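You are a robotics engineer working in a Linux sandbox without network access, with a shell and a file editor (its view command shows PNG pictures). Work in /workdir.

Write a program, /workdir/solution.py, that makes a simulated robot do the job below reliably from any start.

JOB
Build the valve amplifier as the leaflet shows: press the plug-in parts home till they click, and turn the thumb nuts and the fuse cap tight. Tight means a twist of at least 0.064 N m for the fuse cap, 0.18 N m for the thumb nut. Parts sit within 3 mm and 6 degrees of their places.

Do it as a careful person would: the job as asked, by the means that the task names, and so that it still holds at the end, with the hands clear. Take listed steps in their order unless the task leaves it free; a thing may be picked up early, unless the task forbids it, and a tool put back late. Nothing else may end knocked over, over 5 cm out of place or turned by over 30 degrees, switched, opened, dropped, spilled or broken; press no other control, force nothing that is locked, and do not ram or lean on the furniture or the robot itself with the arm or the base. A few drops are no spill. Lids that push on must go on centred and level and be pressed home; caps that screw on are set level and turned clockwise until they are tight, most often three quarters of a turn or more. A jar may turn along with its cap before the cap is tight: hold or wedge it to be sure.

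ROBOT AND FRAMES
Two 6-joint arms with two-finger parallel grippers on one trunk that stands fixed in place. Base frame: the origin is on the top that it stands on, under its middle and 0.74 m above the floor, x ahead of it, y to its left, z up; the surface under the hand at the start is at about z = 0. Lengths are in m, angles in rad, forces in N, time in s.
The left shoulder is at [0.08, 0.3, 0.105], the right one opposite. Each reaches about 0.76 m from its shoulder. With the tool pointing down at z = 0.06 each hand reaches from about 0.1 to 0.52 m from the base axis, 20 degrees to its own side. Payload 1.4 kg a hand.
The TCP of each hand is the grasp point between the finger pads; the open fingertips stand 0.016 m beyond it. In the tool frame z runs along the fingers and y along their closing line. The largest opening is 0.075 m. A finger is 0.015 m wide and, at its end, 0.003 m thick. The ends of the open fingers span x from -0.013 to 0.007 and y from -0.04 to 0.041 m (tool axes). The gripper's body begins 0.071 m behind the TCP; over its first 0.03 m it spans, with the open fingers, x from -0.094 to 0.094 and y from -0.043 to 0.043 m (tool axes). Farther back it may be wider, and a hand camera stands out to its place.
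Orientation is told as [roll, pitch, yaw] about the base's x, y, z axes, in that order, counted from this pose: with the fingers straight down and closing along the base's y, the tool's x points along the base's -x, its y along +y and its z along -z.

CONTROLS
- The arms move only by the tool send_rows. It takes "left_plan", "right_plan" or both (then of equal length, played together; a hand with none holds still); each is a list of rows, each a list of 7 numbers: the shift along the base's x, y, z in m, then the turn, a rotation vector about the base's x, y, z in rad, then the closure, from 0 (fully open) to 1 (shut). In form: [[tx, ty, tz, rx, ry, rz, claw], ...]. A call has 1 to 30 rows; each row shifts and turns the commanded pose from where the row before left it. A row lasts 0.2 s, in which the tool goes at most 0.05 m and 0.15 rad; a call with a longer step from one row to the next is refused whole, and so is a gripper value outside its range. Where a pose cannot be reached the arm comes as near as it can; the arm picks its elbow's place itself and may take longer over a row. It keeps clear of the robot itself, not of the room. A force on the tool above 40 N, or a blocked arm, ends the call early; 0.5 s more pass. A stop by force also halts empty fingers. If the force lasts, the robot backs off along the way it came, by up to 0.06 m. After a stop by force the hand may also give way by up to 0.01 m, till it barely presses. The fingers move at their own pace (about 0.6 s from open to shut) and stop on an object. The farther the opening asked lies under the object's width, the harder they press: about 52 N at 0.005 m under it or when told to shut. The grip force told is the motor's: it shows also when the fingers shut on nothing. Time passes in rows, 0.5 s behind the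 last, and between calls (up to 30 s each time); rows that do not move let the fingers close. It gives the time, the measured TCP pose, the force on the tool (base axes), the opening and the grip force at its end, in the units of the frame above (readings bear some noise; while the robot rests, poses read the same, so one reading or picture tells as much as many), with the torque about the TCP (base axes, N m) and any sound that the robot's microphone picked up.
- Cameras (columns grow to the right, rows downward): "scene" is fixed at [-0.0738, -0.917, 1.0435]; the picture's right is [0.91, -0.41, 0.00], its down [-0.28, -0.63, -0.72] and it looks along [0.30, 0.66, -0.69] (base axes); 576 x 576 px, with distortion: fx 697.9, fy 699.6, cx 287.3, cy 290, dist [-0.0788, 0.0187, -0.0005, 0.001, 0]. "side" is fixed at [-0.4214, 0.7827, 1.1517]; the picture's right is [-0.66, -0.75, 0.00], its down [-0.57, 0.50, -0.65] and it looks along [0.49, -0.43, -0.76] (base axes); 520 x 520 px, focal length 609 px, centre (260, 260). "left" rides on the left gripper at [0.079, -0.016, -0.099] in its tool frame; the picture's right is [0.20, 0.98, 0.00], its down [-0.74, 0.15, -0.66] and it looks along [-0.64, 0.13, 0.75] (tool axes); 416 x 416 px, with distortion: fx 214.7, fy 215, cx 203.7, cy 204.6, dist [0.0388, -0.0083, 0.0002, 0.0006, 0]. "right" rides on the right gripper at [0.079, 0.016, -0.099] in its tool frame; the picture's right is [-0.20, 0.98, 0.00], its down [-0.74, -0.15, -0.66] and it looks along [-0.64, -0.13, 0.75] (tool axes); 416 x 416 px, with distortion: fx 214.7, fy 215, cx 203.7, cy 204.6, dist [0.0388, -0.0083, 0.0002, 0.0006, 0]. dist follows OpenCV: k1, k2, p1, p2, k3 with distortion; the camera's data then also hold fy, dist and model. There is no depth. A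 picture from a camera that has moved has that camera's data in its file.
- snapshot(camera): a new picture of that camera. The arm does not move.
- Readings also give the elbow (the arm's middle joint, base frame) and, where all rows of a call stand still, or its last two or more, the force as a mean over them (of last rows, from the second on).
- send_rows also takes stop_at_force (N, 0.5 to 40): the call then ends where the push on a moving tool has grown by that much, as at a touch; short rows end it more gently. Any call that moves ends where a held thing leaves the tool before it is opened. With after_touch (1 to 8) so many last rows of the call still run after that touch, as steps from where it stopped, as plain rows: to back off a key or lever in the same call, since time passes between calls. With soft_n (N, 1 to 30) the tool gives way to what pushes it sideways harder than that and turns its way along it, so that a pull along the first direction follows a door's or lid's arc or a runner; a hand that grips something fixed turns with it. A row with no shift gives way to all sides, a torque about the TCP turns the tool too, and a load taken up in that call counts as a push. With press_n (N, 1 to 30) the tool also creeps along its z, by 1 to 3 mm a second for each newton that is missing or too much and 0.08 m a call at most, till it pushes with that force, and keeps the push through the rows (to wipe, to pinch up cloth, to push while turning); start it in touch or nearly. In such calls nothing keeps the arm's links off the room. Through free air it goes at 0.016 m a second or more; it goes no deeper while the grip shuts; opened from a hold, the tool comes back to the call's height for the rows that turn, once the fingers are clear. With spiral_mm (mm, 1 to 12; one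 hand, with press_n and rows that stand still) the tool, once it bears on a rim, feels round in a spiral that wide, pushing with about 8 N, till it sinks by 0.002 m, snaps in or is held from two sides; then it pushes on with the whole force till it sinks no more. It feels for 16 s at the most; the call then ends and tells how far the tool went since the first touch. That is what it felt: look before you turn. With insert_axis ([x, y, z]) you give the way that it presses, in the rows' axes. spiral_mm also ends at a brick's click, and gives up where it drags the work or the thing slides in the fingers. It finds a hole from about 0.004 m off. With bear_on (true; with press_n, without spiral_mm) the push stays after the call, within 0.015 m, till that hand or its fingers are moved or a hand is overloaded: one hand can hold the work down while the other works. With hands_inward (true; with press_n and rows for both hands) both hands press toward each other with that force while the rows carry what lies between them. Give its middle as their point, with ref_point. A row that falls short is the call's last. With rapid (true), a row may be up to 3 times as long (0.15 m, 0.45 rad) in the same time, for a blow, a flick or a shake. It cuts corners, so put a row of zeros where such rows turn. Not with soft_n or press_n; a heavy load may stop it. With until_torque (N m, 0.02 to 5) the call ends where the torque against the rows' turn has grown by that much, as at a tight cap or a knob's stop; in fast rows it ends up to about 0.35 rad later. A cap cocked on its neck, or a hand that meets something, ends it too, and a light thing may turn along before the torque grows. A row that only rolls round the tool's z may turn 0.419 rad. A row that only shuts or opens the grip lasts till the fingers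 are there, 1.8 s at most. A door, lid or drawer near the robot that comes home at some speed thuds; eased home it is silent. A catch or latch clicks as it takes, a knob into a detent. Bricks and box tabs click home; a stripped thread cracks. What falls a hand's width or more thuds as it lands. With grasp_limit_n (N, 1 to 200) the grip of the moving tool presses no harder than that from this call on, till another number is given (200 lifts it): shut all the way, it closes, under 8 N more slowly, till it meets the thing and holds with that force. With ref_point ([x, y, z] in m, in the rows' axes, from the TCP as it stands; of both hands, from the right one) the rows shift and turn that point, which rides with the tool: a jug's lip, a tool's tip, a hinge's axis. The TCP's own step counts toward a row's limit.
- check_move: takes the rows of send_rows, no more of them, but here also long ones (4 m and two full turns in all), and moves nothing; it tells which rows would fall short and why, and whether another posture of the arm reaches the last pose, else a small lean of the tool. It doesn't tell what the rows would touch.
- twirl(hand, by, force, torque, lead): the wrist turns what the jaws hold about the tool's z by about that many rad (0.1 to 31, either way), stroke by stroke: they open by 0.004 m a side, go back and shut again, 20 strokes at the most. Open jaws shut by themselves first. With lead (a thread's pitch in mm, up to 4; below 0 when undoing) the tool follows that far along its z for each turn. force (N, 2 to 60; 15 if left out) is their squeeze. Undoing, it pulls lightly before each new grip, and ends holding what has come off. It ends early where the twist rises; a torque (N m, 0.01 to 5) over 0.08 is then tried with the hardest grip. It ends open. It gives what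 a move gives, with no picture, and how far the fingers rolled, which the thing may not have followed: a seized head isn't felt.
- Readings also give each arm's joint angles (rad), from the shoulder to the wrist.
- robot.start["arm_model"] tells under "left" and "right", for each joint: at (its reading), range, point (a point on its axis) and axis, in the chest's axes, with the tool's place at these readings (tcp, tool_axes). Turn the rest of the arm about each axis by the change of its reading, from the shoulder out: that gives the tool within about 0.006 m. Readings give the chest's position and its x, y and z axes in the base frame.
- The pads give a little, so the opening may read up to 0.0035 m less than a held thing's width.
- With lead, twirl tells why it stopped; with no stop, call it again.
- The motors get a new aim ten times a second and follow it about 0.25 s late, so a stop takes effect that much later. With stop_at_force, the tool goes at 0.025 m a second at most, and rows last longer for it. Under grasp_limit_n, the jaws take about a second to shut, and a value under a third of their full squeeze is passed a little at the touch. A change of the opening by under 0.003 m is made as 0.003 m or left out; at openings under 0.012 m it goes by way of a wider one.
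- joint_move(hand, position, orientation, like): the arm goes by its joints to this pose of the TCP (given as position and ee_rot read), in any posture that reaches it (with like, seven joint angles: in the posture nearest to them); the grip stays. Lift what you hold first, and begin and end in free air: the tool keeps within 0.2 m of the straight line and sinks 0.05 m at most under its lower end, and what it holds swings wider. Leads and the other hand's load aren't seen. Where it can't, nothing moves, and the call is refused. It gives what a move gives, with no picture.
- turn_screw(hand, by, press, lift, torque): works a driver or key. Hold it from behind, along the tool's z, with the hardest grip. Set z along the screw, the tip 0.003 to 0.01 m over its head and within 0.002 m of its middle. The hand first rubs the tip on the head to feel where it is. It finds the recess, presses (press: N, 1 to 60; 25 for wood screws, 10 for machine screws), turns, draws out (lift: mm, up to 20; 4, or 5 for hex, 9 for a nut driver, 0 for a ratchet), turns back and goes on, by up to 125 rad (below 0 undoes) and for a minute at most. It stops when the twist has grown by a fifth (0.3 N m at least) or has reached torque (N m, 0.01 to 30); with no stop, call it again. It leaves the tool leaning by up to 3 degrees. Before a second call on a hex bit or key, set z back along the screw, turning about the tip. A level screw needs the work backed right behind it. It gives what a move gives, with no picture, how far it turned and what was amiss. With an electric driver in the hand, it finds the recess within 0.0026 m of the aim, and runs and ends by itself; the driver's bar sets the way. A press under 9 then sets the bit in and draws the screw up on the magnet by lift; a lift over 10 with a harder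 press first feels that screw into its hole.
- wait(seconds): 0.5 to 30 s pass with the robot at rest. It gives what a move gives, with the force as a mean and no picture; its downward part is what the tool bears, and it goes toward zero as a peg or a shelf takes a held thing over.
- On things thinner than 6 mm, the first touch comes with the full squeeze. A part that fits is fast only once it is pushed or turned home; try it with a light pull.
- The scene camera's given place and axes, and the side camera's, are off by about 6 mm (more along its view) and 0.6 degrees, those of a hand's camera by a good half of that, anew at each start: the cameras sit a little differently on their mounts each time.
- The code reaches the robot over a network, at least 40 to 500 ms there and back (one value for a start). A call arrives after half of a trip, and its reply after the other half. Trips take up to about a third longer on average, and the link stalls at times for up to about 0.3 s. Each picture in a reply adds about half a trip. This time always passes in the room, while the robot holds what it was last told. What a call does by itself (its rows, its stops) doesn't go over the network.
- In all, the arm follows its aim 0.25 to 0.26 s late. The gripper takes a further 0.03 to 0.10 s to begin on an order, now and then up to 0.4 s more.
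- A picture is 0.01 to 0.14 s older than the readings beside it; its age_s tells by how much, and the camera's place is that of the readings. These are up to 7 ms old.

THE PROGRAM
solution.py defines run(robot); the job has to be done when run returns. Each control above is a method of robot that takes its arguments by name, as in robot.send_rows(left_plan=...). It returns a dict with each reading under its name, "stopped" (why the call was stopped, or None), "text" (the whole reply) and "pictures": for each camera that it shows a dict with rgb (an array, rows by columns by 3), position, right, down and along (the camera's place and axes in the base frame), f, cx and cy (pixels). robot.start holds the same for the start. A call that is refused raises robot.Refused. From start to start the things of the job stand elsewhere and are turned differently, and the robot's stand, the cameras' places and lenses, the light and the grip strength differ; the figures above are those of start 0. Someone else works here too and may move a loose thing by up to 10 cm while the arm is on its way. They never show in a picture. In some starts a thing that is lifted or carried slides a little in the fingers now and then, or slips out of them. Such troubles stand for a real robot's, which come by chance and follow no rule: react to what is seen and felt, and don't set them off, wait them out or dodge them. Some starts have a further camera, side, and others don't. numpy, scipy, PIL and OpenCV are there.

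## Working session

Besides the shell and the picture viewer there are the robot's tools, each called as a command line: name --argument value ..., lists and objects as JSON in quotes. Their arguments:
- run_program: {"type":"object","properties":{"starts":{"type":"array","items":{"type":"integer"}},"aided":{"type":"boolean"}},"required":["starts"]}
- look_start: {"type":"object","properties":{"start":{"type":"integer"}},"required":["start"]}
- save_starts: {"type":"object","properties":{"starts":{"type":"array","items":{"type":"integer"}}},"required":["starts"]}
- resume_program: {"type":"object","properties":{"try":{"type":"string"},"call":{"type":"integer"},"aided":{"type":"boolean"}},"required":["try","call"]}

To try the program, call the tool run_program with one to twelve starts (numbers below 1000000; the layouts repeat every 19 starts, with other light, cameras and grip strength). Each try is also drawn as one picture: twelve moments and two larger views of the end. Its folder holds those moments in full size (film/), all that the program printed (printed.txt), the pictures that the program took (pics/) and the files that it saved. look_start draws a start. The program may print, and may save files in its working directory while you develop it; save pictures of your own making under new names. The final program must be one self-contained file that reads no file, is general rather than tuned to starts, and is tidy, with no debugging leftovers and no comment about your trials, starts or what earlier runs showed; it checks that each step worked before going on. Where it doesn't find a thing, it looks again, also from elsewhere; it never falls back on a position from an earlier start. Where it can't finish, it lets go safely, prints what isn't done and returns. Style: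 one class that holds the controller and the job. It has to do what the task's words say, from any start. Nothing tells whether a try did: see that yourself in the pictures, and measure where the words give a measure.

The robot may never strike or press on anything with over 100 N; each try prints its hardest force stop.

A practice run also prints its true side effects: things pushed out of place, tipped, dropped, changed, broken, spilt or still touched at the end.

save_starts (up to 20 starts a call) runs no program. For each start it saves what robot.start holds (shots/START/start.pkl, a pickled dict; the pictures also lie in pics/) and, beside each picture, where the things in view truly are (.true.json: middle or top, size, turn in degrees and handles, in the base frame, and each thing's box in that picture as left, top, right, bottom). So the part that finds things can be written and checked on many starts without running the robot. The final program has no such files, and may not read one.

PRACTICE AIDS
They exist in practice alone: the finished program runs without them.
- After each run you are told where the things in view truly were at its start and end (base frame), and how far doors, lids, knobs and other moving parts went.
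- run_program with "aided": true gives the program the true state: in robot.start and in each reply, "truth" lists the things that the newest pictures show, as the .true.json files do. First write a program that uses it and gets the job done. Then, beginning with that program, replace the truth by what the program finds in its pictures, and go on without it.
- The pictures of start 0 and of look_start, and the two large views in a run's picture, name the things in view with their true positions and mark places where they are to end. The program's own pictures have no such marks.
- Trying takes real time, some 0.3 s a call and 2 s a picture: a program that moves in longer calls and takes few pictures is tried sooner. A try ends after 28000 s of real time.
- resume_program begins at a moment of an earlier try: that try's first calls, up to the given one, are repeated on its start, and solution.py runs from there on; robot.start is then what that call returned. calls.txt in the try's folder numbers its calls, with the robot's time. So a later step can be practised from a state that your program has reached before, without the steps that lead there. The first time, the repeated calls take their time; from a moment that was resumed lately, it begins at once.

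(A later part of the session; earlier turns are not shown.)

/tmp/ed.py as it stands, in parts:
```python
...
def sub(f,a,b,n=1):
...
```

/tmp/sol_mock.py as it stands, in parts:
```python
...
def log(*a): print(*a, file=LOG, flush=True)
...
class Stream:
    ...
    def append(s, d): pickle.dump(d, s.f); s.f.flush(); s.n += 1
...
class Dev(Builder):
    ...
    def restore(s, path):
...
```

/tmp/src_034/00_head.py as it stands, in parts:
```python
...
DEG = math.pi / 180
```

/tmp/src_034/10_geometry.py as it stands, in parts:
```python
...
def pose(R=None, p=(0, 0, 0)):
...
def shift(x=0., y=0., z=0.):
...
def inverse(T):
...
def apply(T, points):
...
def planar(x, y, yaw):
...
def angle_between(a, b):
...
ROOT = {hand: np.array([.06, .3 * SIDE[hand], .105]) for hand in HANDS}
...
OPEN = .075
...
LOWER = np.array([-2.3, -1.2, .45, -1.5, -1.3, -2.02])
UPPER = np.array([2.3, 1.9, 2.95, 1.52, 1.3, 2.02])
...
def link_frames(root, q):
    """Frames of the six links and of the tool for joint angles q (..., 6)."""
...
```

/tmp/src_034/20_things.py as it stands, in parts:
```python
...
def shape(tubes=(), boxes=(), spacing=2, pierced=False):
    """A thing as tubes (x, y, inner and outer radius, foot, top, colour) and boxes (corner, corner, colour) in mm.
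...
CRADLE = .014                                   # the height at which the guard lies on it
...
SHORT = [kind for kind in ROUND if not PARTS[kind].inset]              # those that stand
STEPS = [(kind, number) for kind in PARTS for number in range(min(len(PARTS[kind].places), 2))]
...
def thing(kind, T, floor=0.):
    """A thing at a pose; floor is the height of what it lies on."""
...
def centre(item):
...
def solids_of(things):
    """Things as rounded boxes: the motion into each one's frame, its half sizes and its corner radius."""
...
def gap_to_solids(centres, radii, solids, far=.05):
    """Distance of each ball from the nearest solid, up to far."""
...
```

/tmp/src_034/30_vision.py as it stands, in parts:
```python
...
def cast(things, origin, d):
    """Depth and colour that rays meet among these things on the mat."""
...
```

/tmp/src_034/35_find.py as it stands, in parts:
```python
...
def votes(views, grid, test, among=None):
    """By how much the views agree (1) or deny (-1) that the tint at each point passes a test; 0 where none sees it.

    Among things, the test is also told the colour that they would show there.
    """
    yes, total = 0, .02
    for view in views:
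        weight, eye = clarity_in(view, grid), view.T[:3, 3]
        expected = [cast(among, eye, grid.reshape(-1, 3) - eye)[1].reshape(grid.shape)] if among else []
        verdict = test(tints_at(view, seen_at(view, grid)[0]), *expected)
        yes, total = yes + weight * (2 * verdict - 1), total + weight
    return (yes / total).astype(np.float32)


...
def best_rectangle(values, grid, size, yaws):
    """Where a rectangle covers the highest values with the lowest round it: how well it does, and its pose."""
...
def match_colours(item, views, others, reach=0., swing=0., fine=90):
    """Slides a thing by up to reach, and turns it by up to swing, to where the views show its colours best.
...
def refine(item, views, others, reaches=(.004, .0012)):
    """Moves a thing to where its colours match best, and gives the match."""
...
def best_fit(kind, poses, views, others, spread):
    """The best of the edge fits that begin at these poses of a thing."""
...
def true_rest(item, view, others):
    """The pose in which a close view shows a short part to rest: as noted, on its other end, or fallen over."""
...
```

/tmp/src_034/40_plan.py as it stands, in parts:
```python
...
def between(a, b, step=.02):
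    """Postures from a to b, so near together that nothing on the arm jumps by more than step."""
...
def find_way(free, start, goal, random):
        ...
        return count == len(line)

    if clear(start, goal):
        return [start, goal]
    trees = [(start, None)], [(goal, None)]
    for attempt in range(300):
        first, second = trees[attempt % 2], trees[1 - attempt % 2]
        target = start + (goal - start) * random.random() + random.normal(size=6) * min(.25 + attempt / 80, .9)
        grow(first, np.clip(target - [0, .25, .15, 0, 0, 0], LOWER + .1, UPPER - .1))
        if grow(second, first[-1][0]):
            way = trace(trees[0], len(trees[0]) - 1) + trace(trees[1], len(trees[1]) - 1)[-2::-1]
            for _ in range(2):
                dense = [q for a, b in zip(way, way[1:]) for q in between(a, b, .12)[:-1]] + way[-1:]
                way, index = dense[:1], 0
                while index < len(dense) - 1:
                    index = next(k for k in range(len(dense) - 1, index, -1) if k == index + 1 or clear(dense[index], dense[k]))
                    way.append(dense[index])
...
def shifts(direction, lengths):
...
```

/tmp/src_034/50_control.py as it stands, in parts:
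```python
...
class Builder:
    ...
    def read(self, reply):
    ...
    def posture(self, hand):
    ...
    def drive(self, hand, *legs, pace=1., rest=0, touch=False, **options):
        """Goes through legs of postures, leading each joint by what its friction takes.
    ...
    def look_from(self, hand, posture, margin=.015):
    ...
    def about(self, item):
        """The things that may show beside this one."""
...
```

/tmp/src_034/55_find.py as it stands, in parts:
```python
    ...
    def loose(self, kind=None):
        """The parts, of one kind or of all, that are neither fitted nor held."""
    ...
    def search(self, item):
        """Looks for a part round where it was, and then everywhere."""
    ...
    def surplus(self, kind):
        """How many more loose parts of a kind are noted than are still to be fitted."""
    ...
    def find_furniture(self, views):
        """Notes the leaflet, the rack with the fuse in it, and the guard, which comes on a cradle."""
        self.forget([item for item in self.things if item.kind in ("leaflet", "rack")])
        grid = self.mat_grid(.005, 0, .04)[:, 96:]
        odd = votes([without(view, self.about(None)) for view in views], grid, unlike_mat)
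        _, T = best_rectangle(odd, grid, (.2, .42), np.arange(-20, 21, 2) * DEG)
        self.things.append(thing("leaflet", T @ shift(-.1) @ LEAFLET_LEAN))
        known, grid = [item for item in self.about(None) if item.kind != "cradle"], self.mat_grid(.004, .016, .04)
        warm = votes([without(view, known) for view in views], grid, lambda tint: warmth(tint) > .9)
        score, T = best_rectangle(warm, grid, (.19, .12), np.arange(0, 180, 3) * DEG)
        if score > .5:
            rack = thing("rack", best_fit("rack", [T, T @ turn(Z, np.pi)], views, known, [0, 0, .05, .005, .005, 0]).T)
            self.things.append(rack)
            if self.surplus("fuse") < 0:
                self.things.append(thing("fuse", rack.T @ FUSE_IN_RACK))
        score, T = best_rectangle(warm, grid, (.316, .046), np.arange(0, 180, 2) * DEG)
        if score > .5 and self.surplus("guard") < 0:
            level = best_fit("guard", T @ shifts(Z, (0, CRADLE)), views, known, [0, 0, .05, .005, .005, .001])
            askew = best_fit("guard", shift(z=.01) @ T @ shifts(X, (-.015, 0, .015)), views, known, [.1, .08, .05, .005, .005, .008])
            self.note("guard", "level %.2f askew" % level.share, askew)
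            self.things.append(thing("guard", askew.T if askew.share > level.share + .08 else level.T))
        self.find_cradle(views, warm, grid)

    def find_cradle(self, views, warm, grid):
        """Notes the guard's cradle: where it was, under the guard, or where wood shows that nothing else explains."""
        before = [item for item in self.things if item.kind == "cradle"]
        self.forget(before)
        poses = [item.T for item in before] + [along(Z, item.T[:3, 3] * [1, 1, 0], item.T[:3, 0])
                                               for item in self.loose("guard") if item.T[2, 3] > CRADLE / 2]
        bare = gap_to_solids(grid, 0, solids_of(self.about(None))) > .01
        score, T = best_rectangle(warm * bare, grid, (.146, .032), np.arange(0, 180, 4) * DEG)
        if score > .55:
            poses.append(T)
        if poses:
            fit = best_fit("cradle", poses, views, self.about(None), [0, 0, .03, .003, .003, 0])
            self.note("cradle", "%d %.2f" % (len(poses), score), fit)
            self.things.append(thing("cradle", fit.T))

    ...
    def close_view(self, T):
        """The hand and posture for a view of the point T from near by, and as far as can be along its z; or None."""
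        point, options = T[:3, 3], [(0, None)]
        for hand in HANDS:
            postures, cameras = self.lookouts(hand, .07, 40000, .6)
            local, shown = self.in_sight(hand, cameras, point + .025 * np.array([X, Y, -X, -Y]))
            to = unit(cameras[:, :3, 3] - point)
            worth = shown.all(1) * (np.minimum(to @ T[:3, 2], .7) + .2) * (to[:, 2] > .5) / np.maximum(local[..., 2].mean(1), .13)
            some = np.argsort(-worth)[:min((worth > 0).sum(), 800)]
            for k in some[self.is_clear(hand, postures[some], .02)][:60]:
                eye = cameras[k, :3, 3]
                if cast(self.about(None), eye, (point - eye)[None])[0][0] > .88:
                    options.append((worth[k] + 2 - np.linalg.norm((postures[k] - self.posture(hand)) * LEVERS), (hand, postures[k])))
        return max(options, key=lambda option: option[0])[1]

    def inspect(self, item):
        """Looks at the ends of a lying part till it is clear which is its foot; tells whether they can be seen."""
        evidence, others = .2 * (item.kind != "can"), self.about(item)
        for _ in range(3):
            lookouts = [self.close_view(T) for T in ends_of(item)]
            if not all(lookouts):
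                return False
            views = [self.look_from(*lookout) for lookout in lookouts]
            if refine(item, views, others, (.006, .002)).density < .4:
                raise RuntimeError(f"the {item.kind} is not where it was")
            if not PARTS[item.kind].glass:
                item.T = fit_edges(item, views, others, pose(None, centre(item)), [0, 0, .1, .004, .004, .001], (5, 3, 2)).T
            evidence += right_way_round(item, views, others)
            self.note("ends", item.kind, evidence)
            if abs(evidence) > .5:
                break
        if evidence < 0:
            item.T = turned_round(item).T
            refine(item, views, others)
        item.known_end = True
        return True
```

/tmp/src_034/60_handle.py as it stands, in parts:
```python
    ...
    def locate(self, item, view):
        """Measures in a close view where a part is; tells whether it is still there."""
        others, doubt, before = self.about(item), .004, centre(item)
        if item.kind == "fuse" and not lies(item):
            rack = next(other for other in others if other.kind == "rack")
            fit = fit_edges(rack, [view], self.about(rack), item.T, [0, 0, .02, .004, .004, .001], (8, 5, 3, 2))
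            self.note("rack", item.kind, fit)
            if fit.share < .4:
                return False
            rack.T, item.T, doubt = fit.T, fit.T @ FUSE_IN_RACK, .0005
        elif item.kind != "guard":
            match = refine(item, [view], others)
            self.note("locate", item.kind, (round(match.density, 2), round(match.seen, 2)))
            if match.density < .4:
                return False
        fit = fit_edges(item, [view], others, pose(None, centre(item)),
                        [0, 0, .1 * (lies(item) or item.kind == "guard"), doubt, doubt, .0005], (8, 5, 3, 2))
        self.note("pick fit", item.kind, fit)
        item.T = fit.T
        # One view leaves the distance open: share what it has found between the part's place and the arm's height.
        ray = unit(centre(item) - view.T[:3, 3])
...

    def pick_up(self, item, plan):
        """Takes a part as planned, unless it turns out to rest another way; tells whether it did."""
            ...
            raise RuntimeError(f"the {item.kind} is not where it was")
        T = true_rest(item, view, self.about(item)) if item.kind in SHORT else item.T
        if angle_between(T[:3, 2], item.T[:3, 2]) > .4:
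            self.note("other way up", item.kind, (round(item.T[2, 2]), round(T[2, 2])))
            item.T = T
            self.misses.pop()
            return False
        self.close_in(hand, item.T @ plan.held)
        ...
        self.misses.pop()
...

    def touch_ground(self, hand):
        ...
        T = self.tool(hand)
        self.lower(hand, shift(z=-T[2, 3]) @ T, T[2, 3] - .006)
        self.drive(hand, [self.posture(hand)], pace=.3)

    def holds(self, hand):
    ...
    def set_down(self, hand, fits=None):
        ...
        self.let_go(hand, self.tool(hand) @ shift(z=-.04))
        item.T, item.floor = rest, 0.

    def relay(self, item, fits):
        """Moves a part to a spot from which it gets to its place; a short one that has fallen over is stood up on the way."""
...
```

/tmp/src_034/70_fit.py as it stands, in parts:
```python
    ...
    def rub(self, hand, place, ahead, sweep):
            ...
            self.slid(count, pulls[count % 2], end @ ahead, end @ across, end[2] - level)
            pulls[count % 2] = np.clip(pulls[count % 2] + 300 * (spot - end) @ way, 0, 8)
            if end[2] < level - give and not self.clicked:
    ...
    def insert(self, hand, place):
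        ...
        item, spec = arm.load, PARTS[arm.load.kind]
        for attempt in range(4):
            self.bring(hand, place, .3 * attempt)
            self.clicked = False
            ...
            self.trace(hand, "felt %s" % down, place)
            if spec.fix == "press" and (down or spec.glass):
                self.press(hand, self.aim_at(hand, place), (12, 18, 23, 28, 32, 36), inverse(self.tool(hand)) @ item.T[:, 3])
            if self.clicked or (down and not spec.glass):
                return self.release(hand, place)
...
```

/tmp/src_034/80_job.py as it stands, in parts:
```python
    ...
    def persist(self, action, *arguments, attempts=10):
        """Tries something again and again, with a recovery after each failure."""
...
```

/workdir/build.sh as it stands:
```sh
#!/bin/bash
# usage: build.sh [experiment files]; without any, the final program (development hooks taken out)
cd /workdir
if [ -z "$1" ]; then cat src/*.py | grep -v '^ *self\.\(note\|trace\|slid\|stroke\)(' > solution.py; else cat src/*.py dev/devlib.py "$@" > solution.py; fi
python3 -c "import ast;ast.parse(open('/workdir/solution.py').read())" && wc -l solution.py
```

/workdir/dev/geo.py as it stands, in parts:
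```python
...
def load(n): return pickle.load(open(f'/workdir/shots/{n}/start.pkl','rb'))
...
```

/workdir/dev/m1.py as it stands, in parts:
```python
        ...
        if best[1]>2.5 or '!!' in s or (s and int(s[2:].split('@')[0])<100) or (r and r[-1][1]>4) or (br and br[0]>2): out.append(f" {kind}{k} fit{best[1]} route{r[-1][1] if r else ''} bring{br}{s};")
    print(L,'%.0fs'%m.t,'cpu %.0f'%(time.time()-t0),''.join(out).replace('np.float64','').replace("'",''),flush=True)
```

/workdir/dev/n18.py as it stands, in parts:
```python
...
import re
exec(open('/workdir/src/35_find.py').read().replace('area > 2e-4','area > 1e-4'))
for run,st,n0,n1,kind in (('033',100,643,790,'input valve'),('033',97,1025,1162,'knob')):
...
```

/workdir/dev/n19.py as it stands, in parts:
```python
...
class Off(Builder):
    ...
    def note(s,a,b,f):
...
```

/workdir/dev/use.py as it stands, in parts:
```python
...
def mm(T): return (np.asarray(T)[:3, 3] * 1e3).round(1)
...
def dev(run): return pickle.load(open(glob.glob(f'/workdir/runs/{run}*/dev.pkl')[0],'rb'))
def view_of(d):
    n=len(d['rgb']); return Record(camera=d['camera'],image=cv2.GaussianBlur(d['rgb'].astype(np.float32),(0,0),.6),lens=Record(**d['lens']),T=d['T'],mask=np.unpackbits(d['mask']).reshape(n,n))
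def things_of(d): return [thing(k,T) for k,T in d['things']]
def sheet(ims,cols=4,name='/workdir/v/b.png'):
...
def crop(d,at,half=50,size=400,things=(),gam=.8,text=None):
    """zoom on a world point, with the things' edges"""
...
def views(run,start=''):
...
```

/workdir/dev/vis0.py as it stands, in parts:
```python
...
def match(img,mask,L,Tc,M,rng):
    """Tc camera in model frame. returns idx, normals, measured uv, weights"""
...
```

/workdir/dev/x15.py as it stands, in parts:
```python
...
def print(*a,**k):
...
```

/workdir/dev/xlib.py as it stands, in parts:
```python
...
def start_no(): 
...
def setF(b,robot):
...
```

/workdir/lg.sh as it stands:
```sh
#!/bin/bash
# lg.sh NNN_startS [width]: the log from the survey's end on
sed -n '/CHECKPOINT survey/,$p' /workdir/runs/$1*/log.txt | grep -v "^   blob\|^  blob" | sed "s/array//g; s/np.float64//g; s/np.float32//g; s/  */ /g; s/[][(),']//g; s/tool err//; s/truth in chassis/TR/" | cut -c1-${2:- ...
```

```bash
cd /workdir; ./lg.sh 034_start116 200 | sed -n '/TROUBLE/,/===== output valve 0/p' | grep -v "^CHECK\|sight" | head -n 40; python3 - <<'E'
exec(open('/workdir/dev/use.py').read())
V=views('034',116)
D=[d for d in V if 785<d['n']<1000 and d['arms'][d['camera']]['load']]
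ims=[]
for d in D:
    a=d['arms'][d['camera']]; it=thing(a['load'],a['tool']@a['grip']); t=[t for t in d['truth'] if 'input valve' in t['name']]
    ch=[x for x in things_of(d) if x.kind=='chassis'][0]; c=d['truth'][0]; F=ch.T@inverse(planar(*c['centre'][:2],c['yaw']*DEG))
    if t:
        t=min(t,key=lambda t:np.linalg.norm(apply(F,t['centre'])-centre(it))); print(d['n'],d['camera'],'true-model in tool',(apply(F,t['centre'])-centre(it))@a['tool'][:3,:3]*1e3,'tilt',t['tilt'],'model tilt',round(angle_between(it.T[:3,2],Z)/DEG))
    ims.append(crop(d,centre(it),55,300,[it]))
sheet([ims[k] for k in np.unique(np.linspace(0,len(ims)-1,8).round().astype(int))])
E
```

```text
TROUBLE n 925 the input valve does not go into its place do_step do_step insert
 spot input valve inf 299 -35
 spot input valve 0.1 2 -48
===== input valve 1 t 1860.1
 fits input valve {left: 0 0.2 right: 0 inf}
 route input valve None inf
 ends input valve 1.5091370038006622
 route input valve None inf
 relay input valve left 0.0
 locate input valve 1.63 1.0
 pick fit input valve 0. 0. 3. 0.6 0.2 0.1 0.30 90
 spot input valve 1.6 98 0
 route input valve right 0.3
 locate input valve 1.76 1.0
 pick fit input valve -0. 0. 3.9 -2.9 -1.7 -0.1 0.43 81
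 spare input valve 0.04
 bring input valve 0.3
set down n 1001 mid  1.4 1.6 80.2 TR None F  2.7 -1.3 16.1 M -8. 1. 3. w 20.0 stops so far: 1 the hardest at 41 N
2.0N 0.9 -0.2 0.42.0N -3.4 0.7 0.42.9N 1.4 -1.0 0.42.2N -3.7 -0.2 0.23.8N 1.9 1.2 0.52.5N -4.0 1.6 0.24.6N 2.2 2.3 0.42.8N -4.1 -0.5 0.35.4N 2.4 -0.3 0.73.0N -3.6 -0.8 0.36.4N 3.0 -1.6 0.73.7N -4.1 0.
press 12 n 1018 mid  0.6 -1.2 79.7 TR None F  3.2 -1.5 11.9 M 10. 5. -7. w 20.0 stops so far: 1 the hardest at 41 N
press 18 n 1019 mid -0. -0.5 79.  TR None F -1.6 1.5 18.7 M 16. 12. -1. w 20.0 stops so far: 1 the hardest at 41 N
press 23 n 1020 mid  0.5 1.1 78.3 TR None F  2.8 -0.1 23.4 M  38. 60. -14. w 20.4 heard: snap stops so far: 1 the hardest at 41 N
 -27.9 -45.1 80.  0 -112.0 0.053 0.107
===== output valve 0 t 2029.4
786 left true-model in tool [-0.1  2.6  3.2] tilt 66 model tilt 66
789 left true-model in tool [ 0.4 -0.   4.5] tilt 0 model tilt 0
791 left true-model in tool [ 0.6 -0.4  3.5] tilt 1 model tilt 0
831 left true-model in tool [-1.  -0.3  3.6] tilt 6 model tilt 0
833 left true-model in tool [-0.3 -0.4  3.9] tilt 7 model tilt 0
861 left true-model in tool [ 0.9 -0.7  3.3] tilt 6 model tilt 0
863 left true-model in tool [0.5 0.1 3.7] tilt 7 model tilt 0
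889 left true-model in tool [-0.5  1.2  3.7] tilt 8 model tilt 1
891 left true-model in tool [-0.9  0.5  4. ] tilt 8 model tilt 0
957 left true-model in tool [ 4.1  4.8 -0.2] tilt 90 model tilt 90
972 right true-model in tool [-1.6 -2.9  0.9] tilt 90 model tilt 90
974 right true-model in tool [-1.5  0.   0.3] tilt 56 model tilt 57
983 left true-model in tool [-0.1  2.5  1. ] tilt 56 model tilt 57
986 left true-model in tool [0.1 0.4 0.9] tilt 0 model tilt 0
988 left true-model in tool [ 1.4 -0.5  0.3] tilt 0 model tilt 0
```

View /workdir/v/b.png

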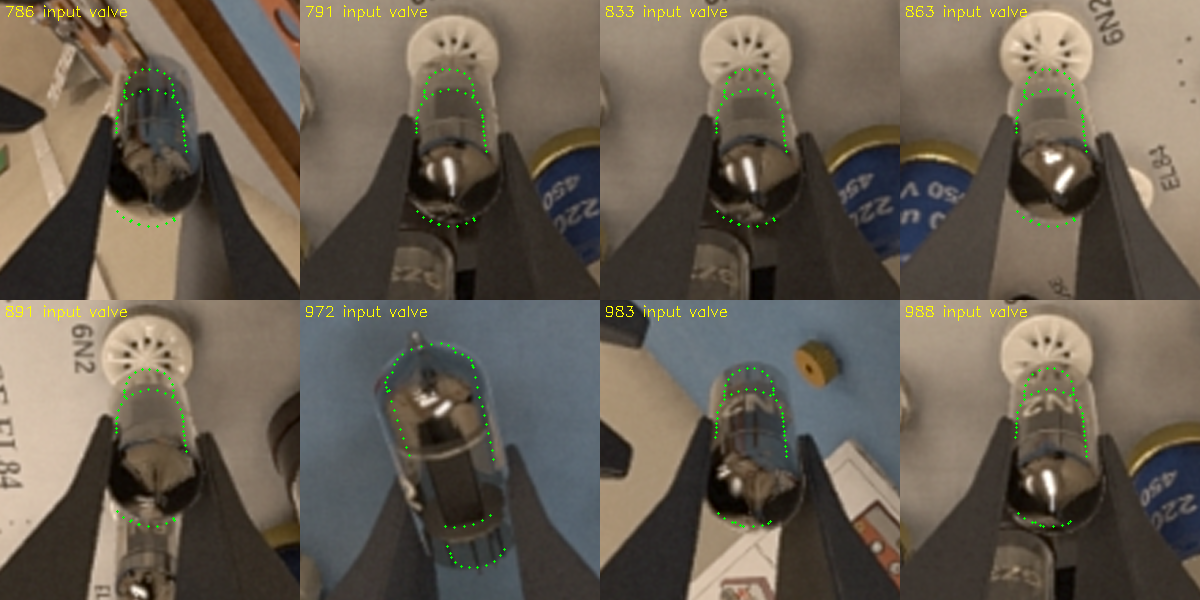

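```bash
cd /workdir; cat > dev/n23.py <<'E'
exec(open('/workdir/dev/use.py').read())
import collections,re
S=collections.defaultdict(list)
for f in glob.glob('/workdir/runs/03[04]_start*/dev.pkl'):
    L=pickle.load(open(f,'rb'))['lags']
    for l in L:
        if l['kw']=={'pace':.3}:
            R=pose(None,ROOT[l['hand']]); a,b=link_frames(R,l['m0'])[6],link_frames(R,l['m1'])[6]
            S[l['load']].append([*(mm(b)-mm(a)),l['F'][2]])
for k,v in S.items():
    v=np.array(v); print(k,len(v),'dz',np.percentile(v[:,2],[0,10,50,90,100]),'dxy',np.percentile(np.hypot(v[:,0],v[:,1]),[50,100]),'Fz',np.percentile(v[:,3],[0,10,50,90,100]))
# final truth per part
Zs=collections.defaultdict(list)
for f in glob.glob('/workdir/runs/03[04]_start*/log.txt'):
    kind=None
    for line in open(f):
        m=re.match(r'===== (.*) \d t',line)
        if m: kind=m[1]
        m=re.match(r'    \(array\(\[(.*?)\]\), (\d+), .*\[(.*), (.*)\]\)',line)
        if m: Zs[kind].append((m[3],m[2]))
for k,v in Zs.items(): print(k,dict(collections.Counter(v)))
E
python3 dev/n23.py; grep -c "fell short" runs/03[034]*/log.txt | grep -v ":0"
```

```text
transformer 48 dz [0.1 0.7 1.1 1.4 3.2] dxy [0.7 2.3] Fz [-8.7 -8.2 -5.4 -0.7  0.9]
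nut 87 dz [-1.6  0.3  0.7  1.2  2.3] dxy [0.6 3. ] Fz [-10.5  -5.5  -1.4   3.4   8.6]
fuse 22 dz [0.4 0.5 1.  1.7 1.8] dxy [0.6 1.5] Fz [-3.3 -2.8 -0.6  3.3  6.3]
fuse cap 22 dz [-0.3  0.5  1.   1.2  1.4] dxy [0.6 1.5] Fz [-9.2 -4.9 -1.8  0.7  1.2]
rectifier 32 dz [1.  1.1 1.9 7.4 7.8] dxy [2.  5.1] Fz [-9.1 -6.1 -0.1 12.3 14.3]
capacitor 44 dz [0.3 1.2 1.9 4.7 9. ] dxy [1.9 6.2] Fz [-7.1 -5.2 -0.9  4.7 12.6]
input valve 51 dz [0.  0.8 2.2 4.8 8.3] dxy [1.9 6.2] Fz [-7.3 -4.   0.7 11.1 15.5]
output valve 43 dz [0.4 0.9 1.3 4.7 7.6] dxy [1.  4.2] Fz [-6.8 -4.6 -1.   3.8  6.6]
can 41 dz [0.2 0.8 1.1 3.8 5.4] dxy [0.7 4.1] Fz [-8.5 -3.7  0.6  5.   7.3]
guard 22 dz [0.2 0.7 1.  1.5 3.9] dxy [0.6 3.7] Fz [-5.5 -5.  -2.4  1.6  4.2]
knob 40 dz [0.4 1.  1.8 2.6 3.5] dxy [1.9 3.6] Fz [-6.8 -3.   1.2  6.5 10.4]
None 7 dz [0.8 1.  1.5 4.5 6.7] dxy [0.7 1.7] Fz [-0.8 -0.5  1.3  9.4 10.5]
transformer {('0.052', '0'): 48}
nut {('0.0', '0'): 24, ('0.093', '0'): 21, ('0.094', '0'): 41}
fuse {('0.052', '0'): 22}
fuse cap {('0.064', '0'): 22}
rectifier {('0.052', '0'): 22}
capacitor {('0.052', '0'): 31, ('0.0', '90'): 12}
input valve {('0.053', '0'): 42}
output valve {('0.053', '0'): 42}
can {('0.059', '0'): 41}
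guard {('0.088', '0'): 20}
knob {('0.0', '0'): 11, ('0.053', '0'): 27}
runs/034_start111/log.txt:1
```

```bash
cd /workdir; grep -H "   locate " runs/034_*/log.txt runs/030_*/log.txt runs/033_*/log.txt | sed 's/np.float64//g; s/np.float32//g; s/[(),]//g; s/runs.//; s/.log.txt//' | awk '$(NF-1)<0.65' | tr -s ' ' | tr '\n' ';'; echo; python3 - <<'E'
exec(open('/workdir/dev/use.py').read())
V=views('034',119)
ims=[]
for d in V:
    if d['n'] in (720,742):
        c=[t for t in things_of(d) if t.kind=='capacitor' and t.T[2,3]<.04][0]
        ims+= [crop(d,centre(c),70,400,[c]),crop(d,centre(c),70,400)]
sheet(ims)
E
```

```text
034_start111: locate output valve -1.44 1.0;034_start113: locate capacitor 0.45 1.0;034_start114: locate capacitor 0.6 1.0;034_start119: locate capacitor 0.32 1.0;034_start119: locate capacitor 0.38 1.0;030_start63: locate output valve -1.35 1.0;030_start88: locate output valve -0.22 1.0;030_start88: locate can -1.31 1.0;030_start88: locate can -0.52 1.0;030_start90: locate capacitor 0.61 1.0;030_start92: locate transformer -1.89 1.0;030_start94: locate nut -2.76 1.0;030_start94: locate rectifier 0.43 1.0;033_start101: locate transformer -0.9 1.0;033_start102: locate transformer -1.52 1.0;033_start103: locate transformer -1.51 1.0;033_start96: locate knob 0.5 0.89;033_start96: locate knob 0.49 0.88;033_start96: locate knob 0.09 0.04;033_start96: locate knob 0.25 0.13;033_start97: locate nut -2.95 1.0;033_start98: locate transformer -2.22 0.96;033_start98: locate fuse -2.04 1.0;
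```

View /workdir/v/b.png

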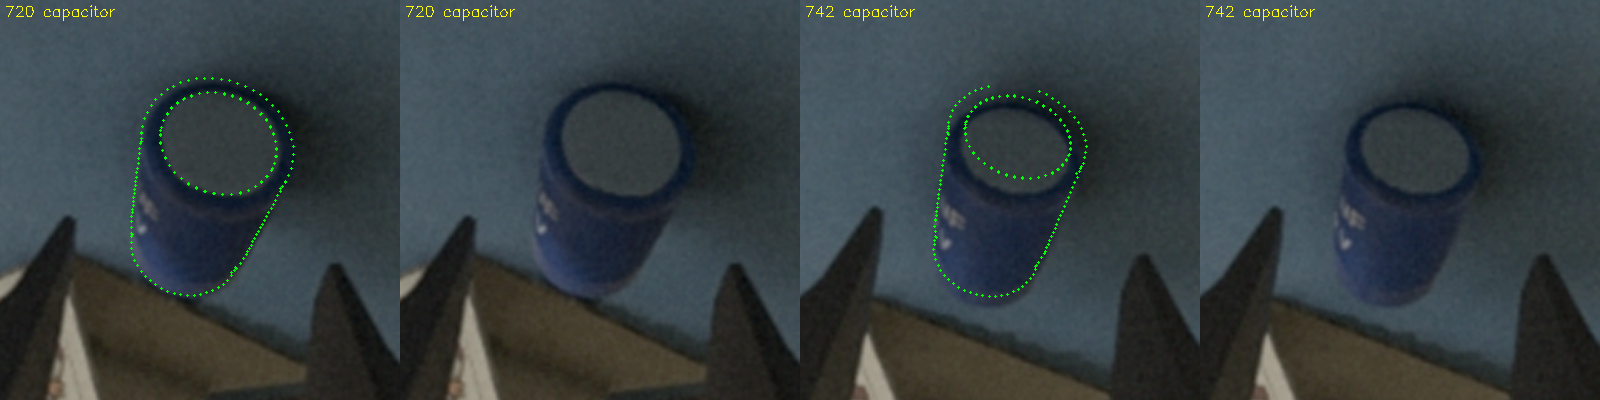

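```bash
cd /workdir; python3 - <<'E'
exec(open('/workdir/dev/ed.py').read())
sub('35_find.py','''    yes, total = 0, .02
    for view in views:
        weight, eye''','''    yes, total = np.zeros(grid.shape[:-1]), .02
    for view in views:
        weight, eye''')
sub('35_find.py','''    yes, total = 0, .02
    for view in views:
        weight = clarity_in''','''    yes, total = np.zeros(grid.shape[:-1]), .02
    for view in views:
        weight = clarity_in''')
sub('60_handle.py','if match.density < .4:','if match.density < .2:')
sub('55_find.py','(.006, .002)).density < .4:','(.006, .002)).density < .2:')
sub('60_handle.py','''        T = true_rest(item, view, self.about(item)) if item.kind in SHORT else item.T
        if angle_between(T[:3, 2], item.T[:3, 2]) > .4:
            self.note("other way up", item.kind, (round(item.T[2, 2]), round(T[2, 2])))
            item.T = T
            self.misses.pop()
''','''        if item.kind in SHORT and not item.known_end and not self.confirm_rest(item, view):
            self.misses.pop()
''')
sub('60_handle.py','''    def pick_up(self, item, plan):''','''    def confirm_rest(self, item, view):
        """Makes sure which way up a short part is, from elsewhere if this view hides some of it.

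        Tells whether the hand can go on as planned.
        """
        others = self.about(item)
        plain = match_colours(item, [view], others).seen > .9
        if not plain:
            lookout = self.close_view(pose(None, centre(item)))
            if not lookout:
                return True
            view = self.look_from(*lookout)
            refine(item, [view], others)
        T, item.known_end = true_rest(item, view, others), True
        if angle_between(T[:3, 2], item.T[:3, 2]) < .4:
            return plain
        self.note("other way up", item.kind, (round(item.T[2, 2]), round(T[2, 2])))
        item.T = T
        return False

    def pick_up(self, item, plan):''')
sub('60_handle.py','''        item.T, item.floor = rest, 0.
''','''        item.T, item.floor = rest, 0.
        item.known_end &= item.kind not in SHORT
''')
sub('60_handle.py','''T[2, 3] - .006)
        self.drive(hand, [self.posture(hand)], pace=.3)
''','''T[2, 3] - .006)
''')
sub('55_find.py','''                if cast(self.about(None), eye, (point - eye)[None])[0][0] > .88:''','''                if cast(self.about(None), eye, point + .01 * cross - eye)[0].min() > .86:''')
sub('55_find.py','''        point, options = T[:3, 3], [(0, None)]''','''        point, cross, options = T[:3, 3], np.array([X, Y, -X, -Y]), [(0, None)]''')
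sub('55_find.py','''point + .025 * np.array([X, Y, -X, -Y]))''','''point + .025 * cross)''')
sub('40_plan.py','''np.clip(target - [0, .25, .15, 0, 0, 0], LOWER + .1, UPPER - .1))''','''np.clip(target - [0, .25, .15, 0, 0, 0], LOWER + [.1, .1, .4, .1, .1, .1], UPPER - .1))''')
between('55_find.py','''        score, T = best_rectangle(warm, grid, (.316, .046)''','''    def find_cradle''','''        if self.surplus("guard") < 0:
            self.find_guard(views, warm, grid)
        self.find_cradle(views, warm, grid)

    def find_guard(self, views, warm, grid):
        """Notes the guard where its colour and its edges show: level on its cradle or on the mat, or askew."""
        others = [item for item in self.about(None) if item.kind != "cradle"]
        bare = gap_to_solids(grid, 0, solids_of(others)) > .005
        score, T = best_rectangle(warm * bare, grid, (.316, .046), np.arange(0, 180, 2) * DEG)
        if score > .3:
            level = best_fit("guard", T @ shifts(Z, (0, CRADLE)), views, others, [0, 0, .05, .005, .005, .001])
            askew = best_fit("guard", shift(z=.01) @ T @ shifts(X, (-.015, 0, .015)), views, others,
                             [.1, .08, .05, .005, .005, .008])
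            fit = askew if askew.share > level.share + .08 else level
            self.note("guard", "%.2f level %.2f askew %.2f" % (score, level.share, askew.share), fit)
            if fit.share > .4:
                self.things.append(thing("guard", fit.T))

''')
E
sed -n '/def find_furniture/,/def find_fuse/p' src/55_find.py; cat dev/ed.py; grep -h "guard level" runs/034*/log.txt | awk '{print $3, $(NF-1)}' | tr '\n' ';'
```

```text
    def find_furniture(self, views):
        """Notes the leaflet, the rack with the fuse in it, and the guard, which comes on a cradle."""
        self.forget([item for item in self.things if item.kind in ("leaflet", "rack")])
        grid = self.mat_grid(.005, 0, .04)[:, 96:]
        odd = votes([without(view, self.about(None)) for view in views], grid, unlike_mat)
        _, T = best_rectangle(odd, grid, (.2, .42), np.arange(-20, 21, 2) * DEG)
        self.things.append(thing("leaflet", T @ shift(-.1) @ LEAFLET_LEAN))
        known, grid = [item for item in self.about(None) if item.kind != "cradle"], self.mat_grid(.004, .016, .04)
        warm = votes([without(view, known) for view in views], grid, lambda tint: warmth(tint) > .9)
        score, T = best_rectangle(warm, grid, (.19, .12), np.arange(0, 180, 3) * DEG)
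        if score > .5:
            rack = thing("rack", best_fit("rack", [T, T @ turn(Z, np.pi)], views, known, [0, 0, .05, .005, .005, 0]).T)
            self.things.append(rack)
            if self.surplus("fuse") < 0:
                self.things.append(thing("fuse", rack.T @ FUSE_IN_RACK))
        if self.surplus("guard") < 0:
            self.find_guard(views, warm, grid)
        self.find_cradle(views, warm, grid)

    def find_guard(self, views, warm, grid):
        """Notes the guard where its colour and its edges show: level on its cradle or on the mat, or askew."""
        others = [item for item in self.about(None) if item.kind != "cradle"]
        bare = gap_to_solids(grid, 0, solids_of(others)) > .005
        score, T = best_rectangle(warm * bare, grid, (.316, .046), np.arange(0, 180, 2) * DEG)
        if score > .3:
            level = best_fit("guard", T @ shifts(Z, (0, CRADLE)), views, others, [0, 0, .05, .005, .005, .001])
            askew = best_fit("guard", shift(z=.01) @ T @ shifts(X, (-.015, 0, .015)), views, others,
                             [.1, .08, .05, .005, .005, .008])
            fit = askew if askew.share > level.share + .08 else level
            self.note("guard", "%.2f level %.2f askew %.2f" % (score, level.share, askew.share), fit)
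            if fit.share > .4:
                self.things.append(thing("guard", fit.T))

    def find_cradle(self, views, warm, grid):
        """Notes the guard's cradle: where it was, under the guard, or where wood shows that nothing else explains."""
        before = [item for item in self.things if item.kind == "cradle"]
        self.forget(before)
        poses = [item.T for item in before] + [along(Z, item.T[:3, 3] * [1, 1, 0], item.T[:3, 0])
                                               for item in self.loose("guard") if item.T[2, 3] > CRADLE / 2]
        bare = gap_to_solids(grid, 0, solids_of(self.about(None))) > .01
        score, T = best_rectangle(warm * bare, grid, (.146, .032), np.arange(0, 180, 4) * DEG)
        if score > .55:
            poses.append(T)
        if poses:
            fit = best_fit("cradle", poses, views, self.about(None), [0, 0, .03, .003, .003, 0])
            self.note("cradle", "%d %.2f" % (len(poses), score), fit)
            self.things.append(thing("cradle", fit.T))

    def find_fuse(self, views, support=None):
import sys
def sub(f,a,b,n=1):
    p='/workdir/src/'+f if not f.startswith(('/','dev')) else f; s=open(p).read()
    assert s.count(a)>=1,(f,a[:60]); assert n==0 or s.count(a)==n,(f,a[:60],s.count(a))
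    open(p,'w').write(s.replace(a,b))
def between(f,start,end,new):
    p='/workdir/src/'+f; s=open(p).read(); i=s.index(start); j=s.index(end,i+1) if end else len(s)
    open(p,'w').write(s[:i]+new+s[j:])
0.72 0.71;0.80 0.80;0.76 0.77;0.55 0.58;0.75 0.75;0.58 0.69;0.67 0.70;0.65 0.66;0.84 0.87;0.75 0.76;0.75 0.75;0.78 0.77;0.66 0.67;0.54 0.62;0.74 0.76;
```

```bash
cd /workdir; python3 - <<'E'
import re,glob,collections,numpy as np
S=collections.defaultdict(list); A=collections.defaultdict(collections.Counter)
for f in glob.glob('/workdir/runs/03[04]_start*/log.txt'):
    kind=None;n=0
    for line in list(open(f))+['===== x 0 t']:
        m=re.match(r'===== (.*) \d t',line)
        if m:
            if kind: A[kind][n]+=1
            kind=m[1];n=0
        m=re.search(r'felt (\w+) n (\d+) mid \[(.*?)\]',line)
        if m:
            v=[float(x) for x in m[3].split()]; n+=1
            if m[1]=='True': S[kind].append((round(float(np.hypot(*v[:2])),1),f.split('/')[3][-3:]))
for k,v in S.items(): print(k,sorted(v)[-3:],dict(A[k]))
E
```

```text
transformer [(1.9, '116'), (2.7, '122'), (2.8, '111')] {1: 48, 0: 4}
nut [(3.3, '120'), (3.4, '118'), (3.4, '121')] {1: 87, 0: 26}
fuse [(1.9, 't63'), (2.3, 't88'), (2.4, 't87')] {1: 22, 0: 10}
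fuse cap [(1.2, '116'), (1.4, 't63'), (1.4, 't80')] {1: 22, 0: 1}
rectifier [(1.8, 't93'), (1.9, 't94'), (3.6, 't90')] {1: 21, 0: 4, 4: 2, 3: 1}
capacitor [(4.1, 't90'), (4.7, 't80'), (5.1, '116')] {1: 42, 0: 8, 2: 1}
input valve [(4.9, 't90'), (12.3, '116'), (14.1, 't83')] {4: 2, 1: 41, 0: 1, 2: 1}
output valve [(2.2, '116'), (2.8, 't83'), (4.5, '117')] {1: 41, 0: 6, 2: 1}
can [(1.7, '112'), (2.0, 't83'), (2.2, '111')] {1: 41, 0: 13}
guard [(1.3, 't84'), (1.6, '111'), (1.7, 't63')] {1: 18, 2: 2, 0: 6}
knob [(1.9, 't80'), (2.9, 't83'), (2.9, 't94')] {1: 36, 2: 2}
```

```bash
cd /workdir; for f in runs/03[04]_start*; do n=$(sed -n '/===== rectifier 0/,/===== capacitor 0/p' $f/log.txt | grep -c "^felt"); if [ $n -gt 1 ]; then echo "## $f $n"; ./lg.sh $(basename $f) 110 | sed -n '/===== rectifier 0/,/===== capacitor 0/p' | grep "^felt\|^set down\|press 36\|snap\|TROUBLE" | cut -c1-90; fi; done
```

```text
## runs/030_start87 3
set down n 592 mid -0.8 1.7 95.5 TR None F 3.6 0.5 8.8 M  1. 12. 1. w 27.9 
felt True n 593 mid -0.6 1.5 95.9 TR None F 4.9 2.9 6.1 M  0. 12. 1. w 27.9 
press 36 n 599 mid  0.6 -0.6 90.2 TR None F  1.6 1.3 27.3 M -8. 27. -8. w 27.9 
set down n 621 mid  0.4 1.7 95.7 TR None F  4.7 2.6 10.5 M  0. 11. 1. w 27.9 
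felt True n 623 mid  0.2 1.2 95.5 TR None F 4.5 2.2 8.6 M -1. 10. -2. w 27.9 
press 36 n 629 mid  1.8 -0.7 88.7 TR None F  2.9 1. 33.9 M -10. 26. -1. w 27.9 
set down n 653 mid -0.4 2.2 95.3 TR None F 3.5 2.1 9.2 M  0. 15. -4. w 27.9 
felt True n 655 mid -1. 1.2 95.1 TR None F 4.4 1.7 9.1 M  2. 12. -3. w 27.9 
press 23 n 658 mid -0.2 3.3 93.4 TR None F  2.7 0.9 22.5 M -6. 36. -9. w 27.9 heard: snap
## runs/030_start93 5
TROUBLE n 611 something is in the way of the left hand do_step do_step fetch pick_up close
set down n 688 mid -0.6 -0.5 96.3 TR None F -0.9 -0.1 13.6 M -37. 6. 3. w 27.5 
felt True n 690 mid -0.9 -0.7 96.5 TR None F  1.7 3.5 11.9 M -27. 12. 8. w 27.5 
press 36 n 696 mid -4.2 -1.1 87.6 TR None F  2.1 4.4 38.  M -40. -7. 14. w 27.5 
set down n 718 mid  0.9 -1.4 95.  TR None F 1.9 3.8 9.9 M -16. 16. -2. w 27.5 
felt True n 720 mid  0.2 -0.6 95.  TR None F 2.8 4.1 9.5 M -14. 22. -4. w 27.5 
press 36 n 726 mid -4.2 -0.1 86.8 TR None F -1.7 -2.8 32.9 M -31. 1. -9. w 27.5 
set down n 751 mid  1.4 -0.7 95.2 TR None F 2.9 4.2 9.7 M -20. 16. 1. w 27.5 
felt True n 753 mid  1.2 -0.8 95.1 TR None F  3.6 6. 10.8 M -44. 29. 1. w 27.5 
press 36 n 759 mid -3.3 -0.6 86.3 TR None F  2.8 5.3 33.5 M -36. 4. 1. w 27.5 
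set down n 782 mid  2.7 0.2 94.7 TR None F 3. 4. 8.2 M -17. 8. 7. w 27.5 
felt True n 784 mid  1.8 -0.1 93.8 TR None F 0.3 3.8 8.7 M -20. 4. 2. w 27.5 
press 36 n 790 mid -2.7 0.1 86.2 TR None F -0.9 -1.2 28.9 M -24. -9. -1. w 27.5 
TROUBLE n 792 the rectifier does not go into its place do_step do_step insert
set down n 852 mid  -1.1 -1.5 105.7 TR None F  2.2 -1.8 11.7 M -2. -4. -3. w 27.9 
felt True n 858 mid  1. 1.1 95.6 TR None F  2.3 -1.7 13.4 M  8. 13. -8. w 27.9 
press 18 n 860 mid  2.1 0.6 94.5 TR None F -0.5 -0.4 16.9 M 30. 17. 0. w 27.9 heard: snap
## runs/030_start94 5
set down n 665 mid  1.4 2.5 93.8 TR None F  1.8 -2.1 1.8 M  1. 7. -2. w 30.5 stops so far:
felt True n 668 mid  0.8 1.7 89.1 TR None F  2.4 -3.3 9.4 M  18. -33. -1. w 30.5 stops so 
press 36 n 674 mid -2.4 -1. 79.3 TR None F -3.9 -3. 28.  M  29. -146. 6. w 30.5 stops so f
set down n 696 mid  2.5 1.4 94.5 TR None F  1. -1.1 2.8 M 4. 5. 1. w 30.5 stops so far: 2 
felt True n 700 mid  0.7 1.2 88.2 TR None F  2.2 -2.6 8.6 M  17. -31. 4. w 30.5 stops so f
press 36 n 706 mid -2.5 -1.1 78.3 TR None F -6. 0.5 23.9 M  21. -128. 19. w 30.5 stops so 
set down n 729 mid  1.1 3.3 94.8 TR None F -5.2 5.4 -2.6 M -5. 4. -3. w 30.5 stops so far:
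felt True n 733 mid  0.5 1.5 88.4 TR None F  2.5 -3. 8.6 M  12. -30. 5. w 30.5 stops so fa
press 36 n 739 mid -3.4 -1.6 78.4 TR None F -4.1 -2.6 25.4 M  32. -121. 3. w 30.5 stops so
set down n 763 mid  1.6 1.3 94.7 TR None F  1.8 -2.2 1.1 M 6. 3. 3. w 30.5 stops so far: 2
felt True n 767 mid  0.8 0. 88.9 TR None F  2.3 -3. 9.  M  15. -31. 6. w 30.5 stops so far
press 36 n 773 mid -3. -1.6 79.3 TR None F -3.7 -1.6 26.6 M  23. -141. 17. w 30.5 stops so
TROUBLE n 775 the rectifier does not go into its place do_step do_step insert
set down n 831 mid -0.1 -3.1 96.9 TR None F -0.1 0.5 3.7 M -2. 9. -6. w 30.5 stops so far:
felt True n 836 mid -0.7 0.2 88.6 TR None F -1. 0.8 2.4 M -5. -4. -2. w 30.5 stops so far:
press 18 n 838 mid  0.4 -3.6 81.9 TR None F  2.3 0.8 18.2 M  11. -12. 12. w 30.5 heard: sn
```

```bash
cd /workdir; python3 - <<'E'
exec(open('/workdir/dev/ed.py').read())
sub('70_fit.py','''        for attempt in range(4):
            self.bring''','''        for attempt in range(3):
            self.bring''')
sub('70_fit.py','''            if spec.fix == "press" and (down or spec.glass):
''','''            there = (down or spec.glass) and np.linalg.norm((item.T - place)[:2, 3]) < .008
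            if there and spec.fix == "press":
''')
sub('70_fit.py','''            if self.clicked or (down and not spec.glass):''','''            if self.clicked or (there and not spec.glass):''')
sub('70_fit.py','''            pulls[count % 2] = np.clip(''','''            if np.linalg.norm(end[:2]) > sweep + .009:
                break
            pulls[count % 2] = np.clip(''')
E
cat > dev/x16.py <<'E'

RES={122:('034_start122','capacitor1'),113:('034_start113','nut3'),118:('034_start118','guard0')}
def job(b):
    run_,name=RES[start_no()]; b.restore(f'/workdir/runs/{run_}/state_{name}.pkl'); b.read(b.robot.start); b.surveyed=1; setF(b,b.robot)
    steps=[s for s in STEPS if s not in b.fitted][:int(os.environ.get('N',2))]
    for s in steps: b.persist(b.do_step,*s)
    print('fitted',len(b.fitted))
E
./build.sh dev/xlib.py dev/x14.py dev/x16.py; grep "CHECKPOINT capacitor1" runs/034_start122/log.txt; grep "CHECKPOINT nut3" runs/034_start113/log.txt; grep "CHECKPOINT guard0" runs/034_start118/log.txt
```

```text
2543 solution.py
CHECKPOINT capacitor1 call 731
CHECKPOINT nut3 call 1342
CHECKPOINT guard0 call 1159
```

```bash
cd /workdir; cat > dev/x16.py <<'E'

def job(b):
    b.restore('/workdir/runs/034_start122/state_capacitor1.pkl'); b.read(b.robot.start); b.surveyed=1; setF(b,b.robot)
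    for h,a in b.arms.items(): a.aim=a.motor; a.claw=1-a.width/OPEN
    it=b.loose('capacitor')[0]; it.T=b.chassis.T@shift(z=.15); b.in_work=it
    b.persist(b.recover)
    for s in [s for s in STEPS if s not in b.fitted][:1]: b.persist(b.do_step,*s)
    print('fitted',len(b.fitted))
E
./build.sh dev/xlib.py dev/x14.py dev/x16.py
```

```text
2544 solution.py
```

resume_program --try "034_start122" --call 759 --aided true

```text
start 122: the program ran to its end; ended at 2895 s after 669 calls; force stops 0; side effects: none; picture: runs/035_start122/film.png
truly, at the start (base frame, m): amplifier chassis middle [0.333, 0.228, 0.055], turned -85.0 degrees; ceramic fuse middle [0.336, 0.464, 0.024], turned -92.0 degrees; output transformer middle [0.481, -0.009, 0.021], turned -79.0 degrees; output transformer middle [0.42, -0.315, 0.021], turned 134.0 degrees; valve guard middle [0.283, -0.212, 0.017], turned 9.0 degrees; rectifier valve middle [0.166, 0.303, 0.015], turned 89.0 degrees; fuse cap middle [0.327, 0.011, 0.012], turned 108.0 degrees; input valve middle [0.47, 0.584, 0.011], turned -168.0 degrees; output valve middle [0.137, 0.533, 0.011], turned -139.0 degrees; screening can middle [0.518, 0.47, 0.013], turned -20.0 degrees; capacitor middle [0.258, 0.718, 0.018], turned -74.0 degrees; fluted knob middle [0.154, 0.036, 0.01], turned -64.0 degrees; thumb nut middle [0.35, -0.111, 0.007], turned 47.0 degrees; thumb nut middle [0.084, -0.012, 0.007], turned 44.0 degrees; input valve middle [0.176, 0.639, 0.011], turned -110.0 degrees; output valve middle [0.655, 0.5, 0.011], turned 166.0 degrees
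truly, at the end (base frame, m): amplifier chassis middle [0.333, 0.229, 0.055], turned -85.0 degrees; output transformer middle [0.418, 0.117, 0.073], turned -65.0 degrees; output transformer middle [0.399, 0.352, 0.073], turned 127.0 degrees; valve guard middle [0.283, -0.212, 0.017], turned 9.0 degrees; rectifier valve middle [0.345, 0.229, 0.095], turned -94.0 degrees; fuse cap middle [0.335, 0.364, 0.076], turned 175.0 degrees; input valve middle [0.47, 0.584, 0.011], turned -168.0 degrees; output valve middle [0.137, 0.533, 0.011], turned -139.0 degrees; screening can middle [0.518, 0.47, 0.013], turned -20.0 degrees; capacitor middle [0.35, 0.168, 0.078], turned 162.0 degrees; fluted knob middle [0.154, 0.036, 0.01], turned -64.0 degrees; thumb nut middle [0.35, -0.111, 0.007], turned 47.0 degrees; thumb nut middle [0.084, -0.012, 0.007], turned 44.0 degrees; input valve middle [0.176, 0.639, 0.011], turned -110.0 degrees; output valve middle [0.655, 0.5, 0.011], turned 166.0 degrees; screening can middle [0.224, 0.533, 0.013], turned -68.0 degrees
Trouble: the capacitor is not where it was.
Trouble: the capacitor has slid in the left hand.
Trouble: the left hand missed the capacitor.
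fitted 9
wall 1288 cpu 251 calls 669 pics 288
```

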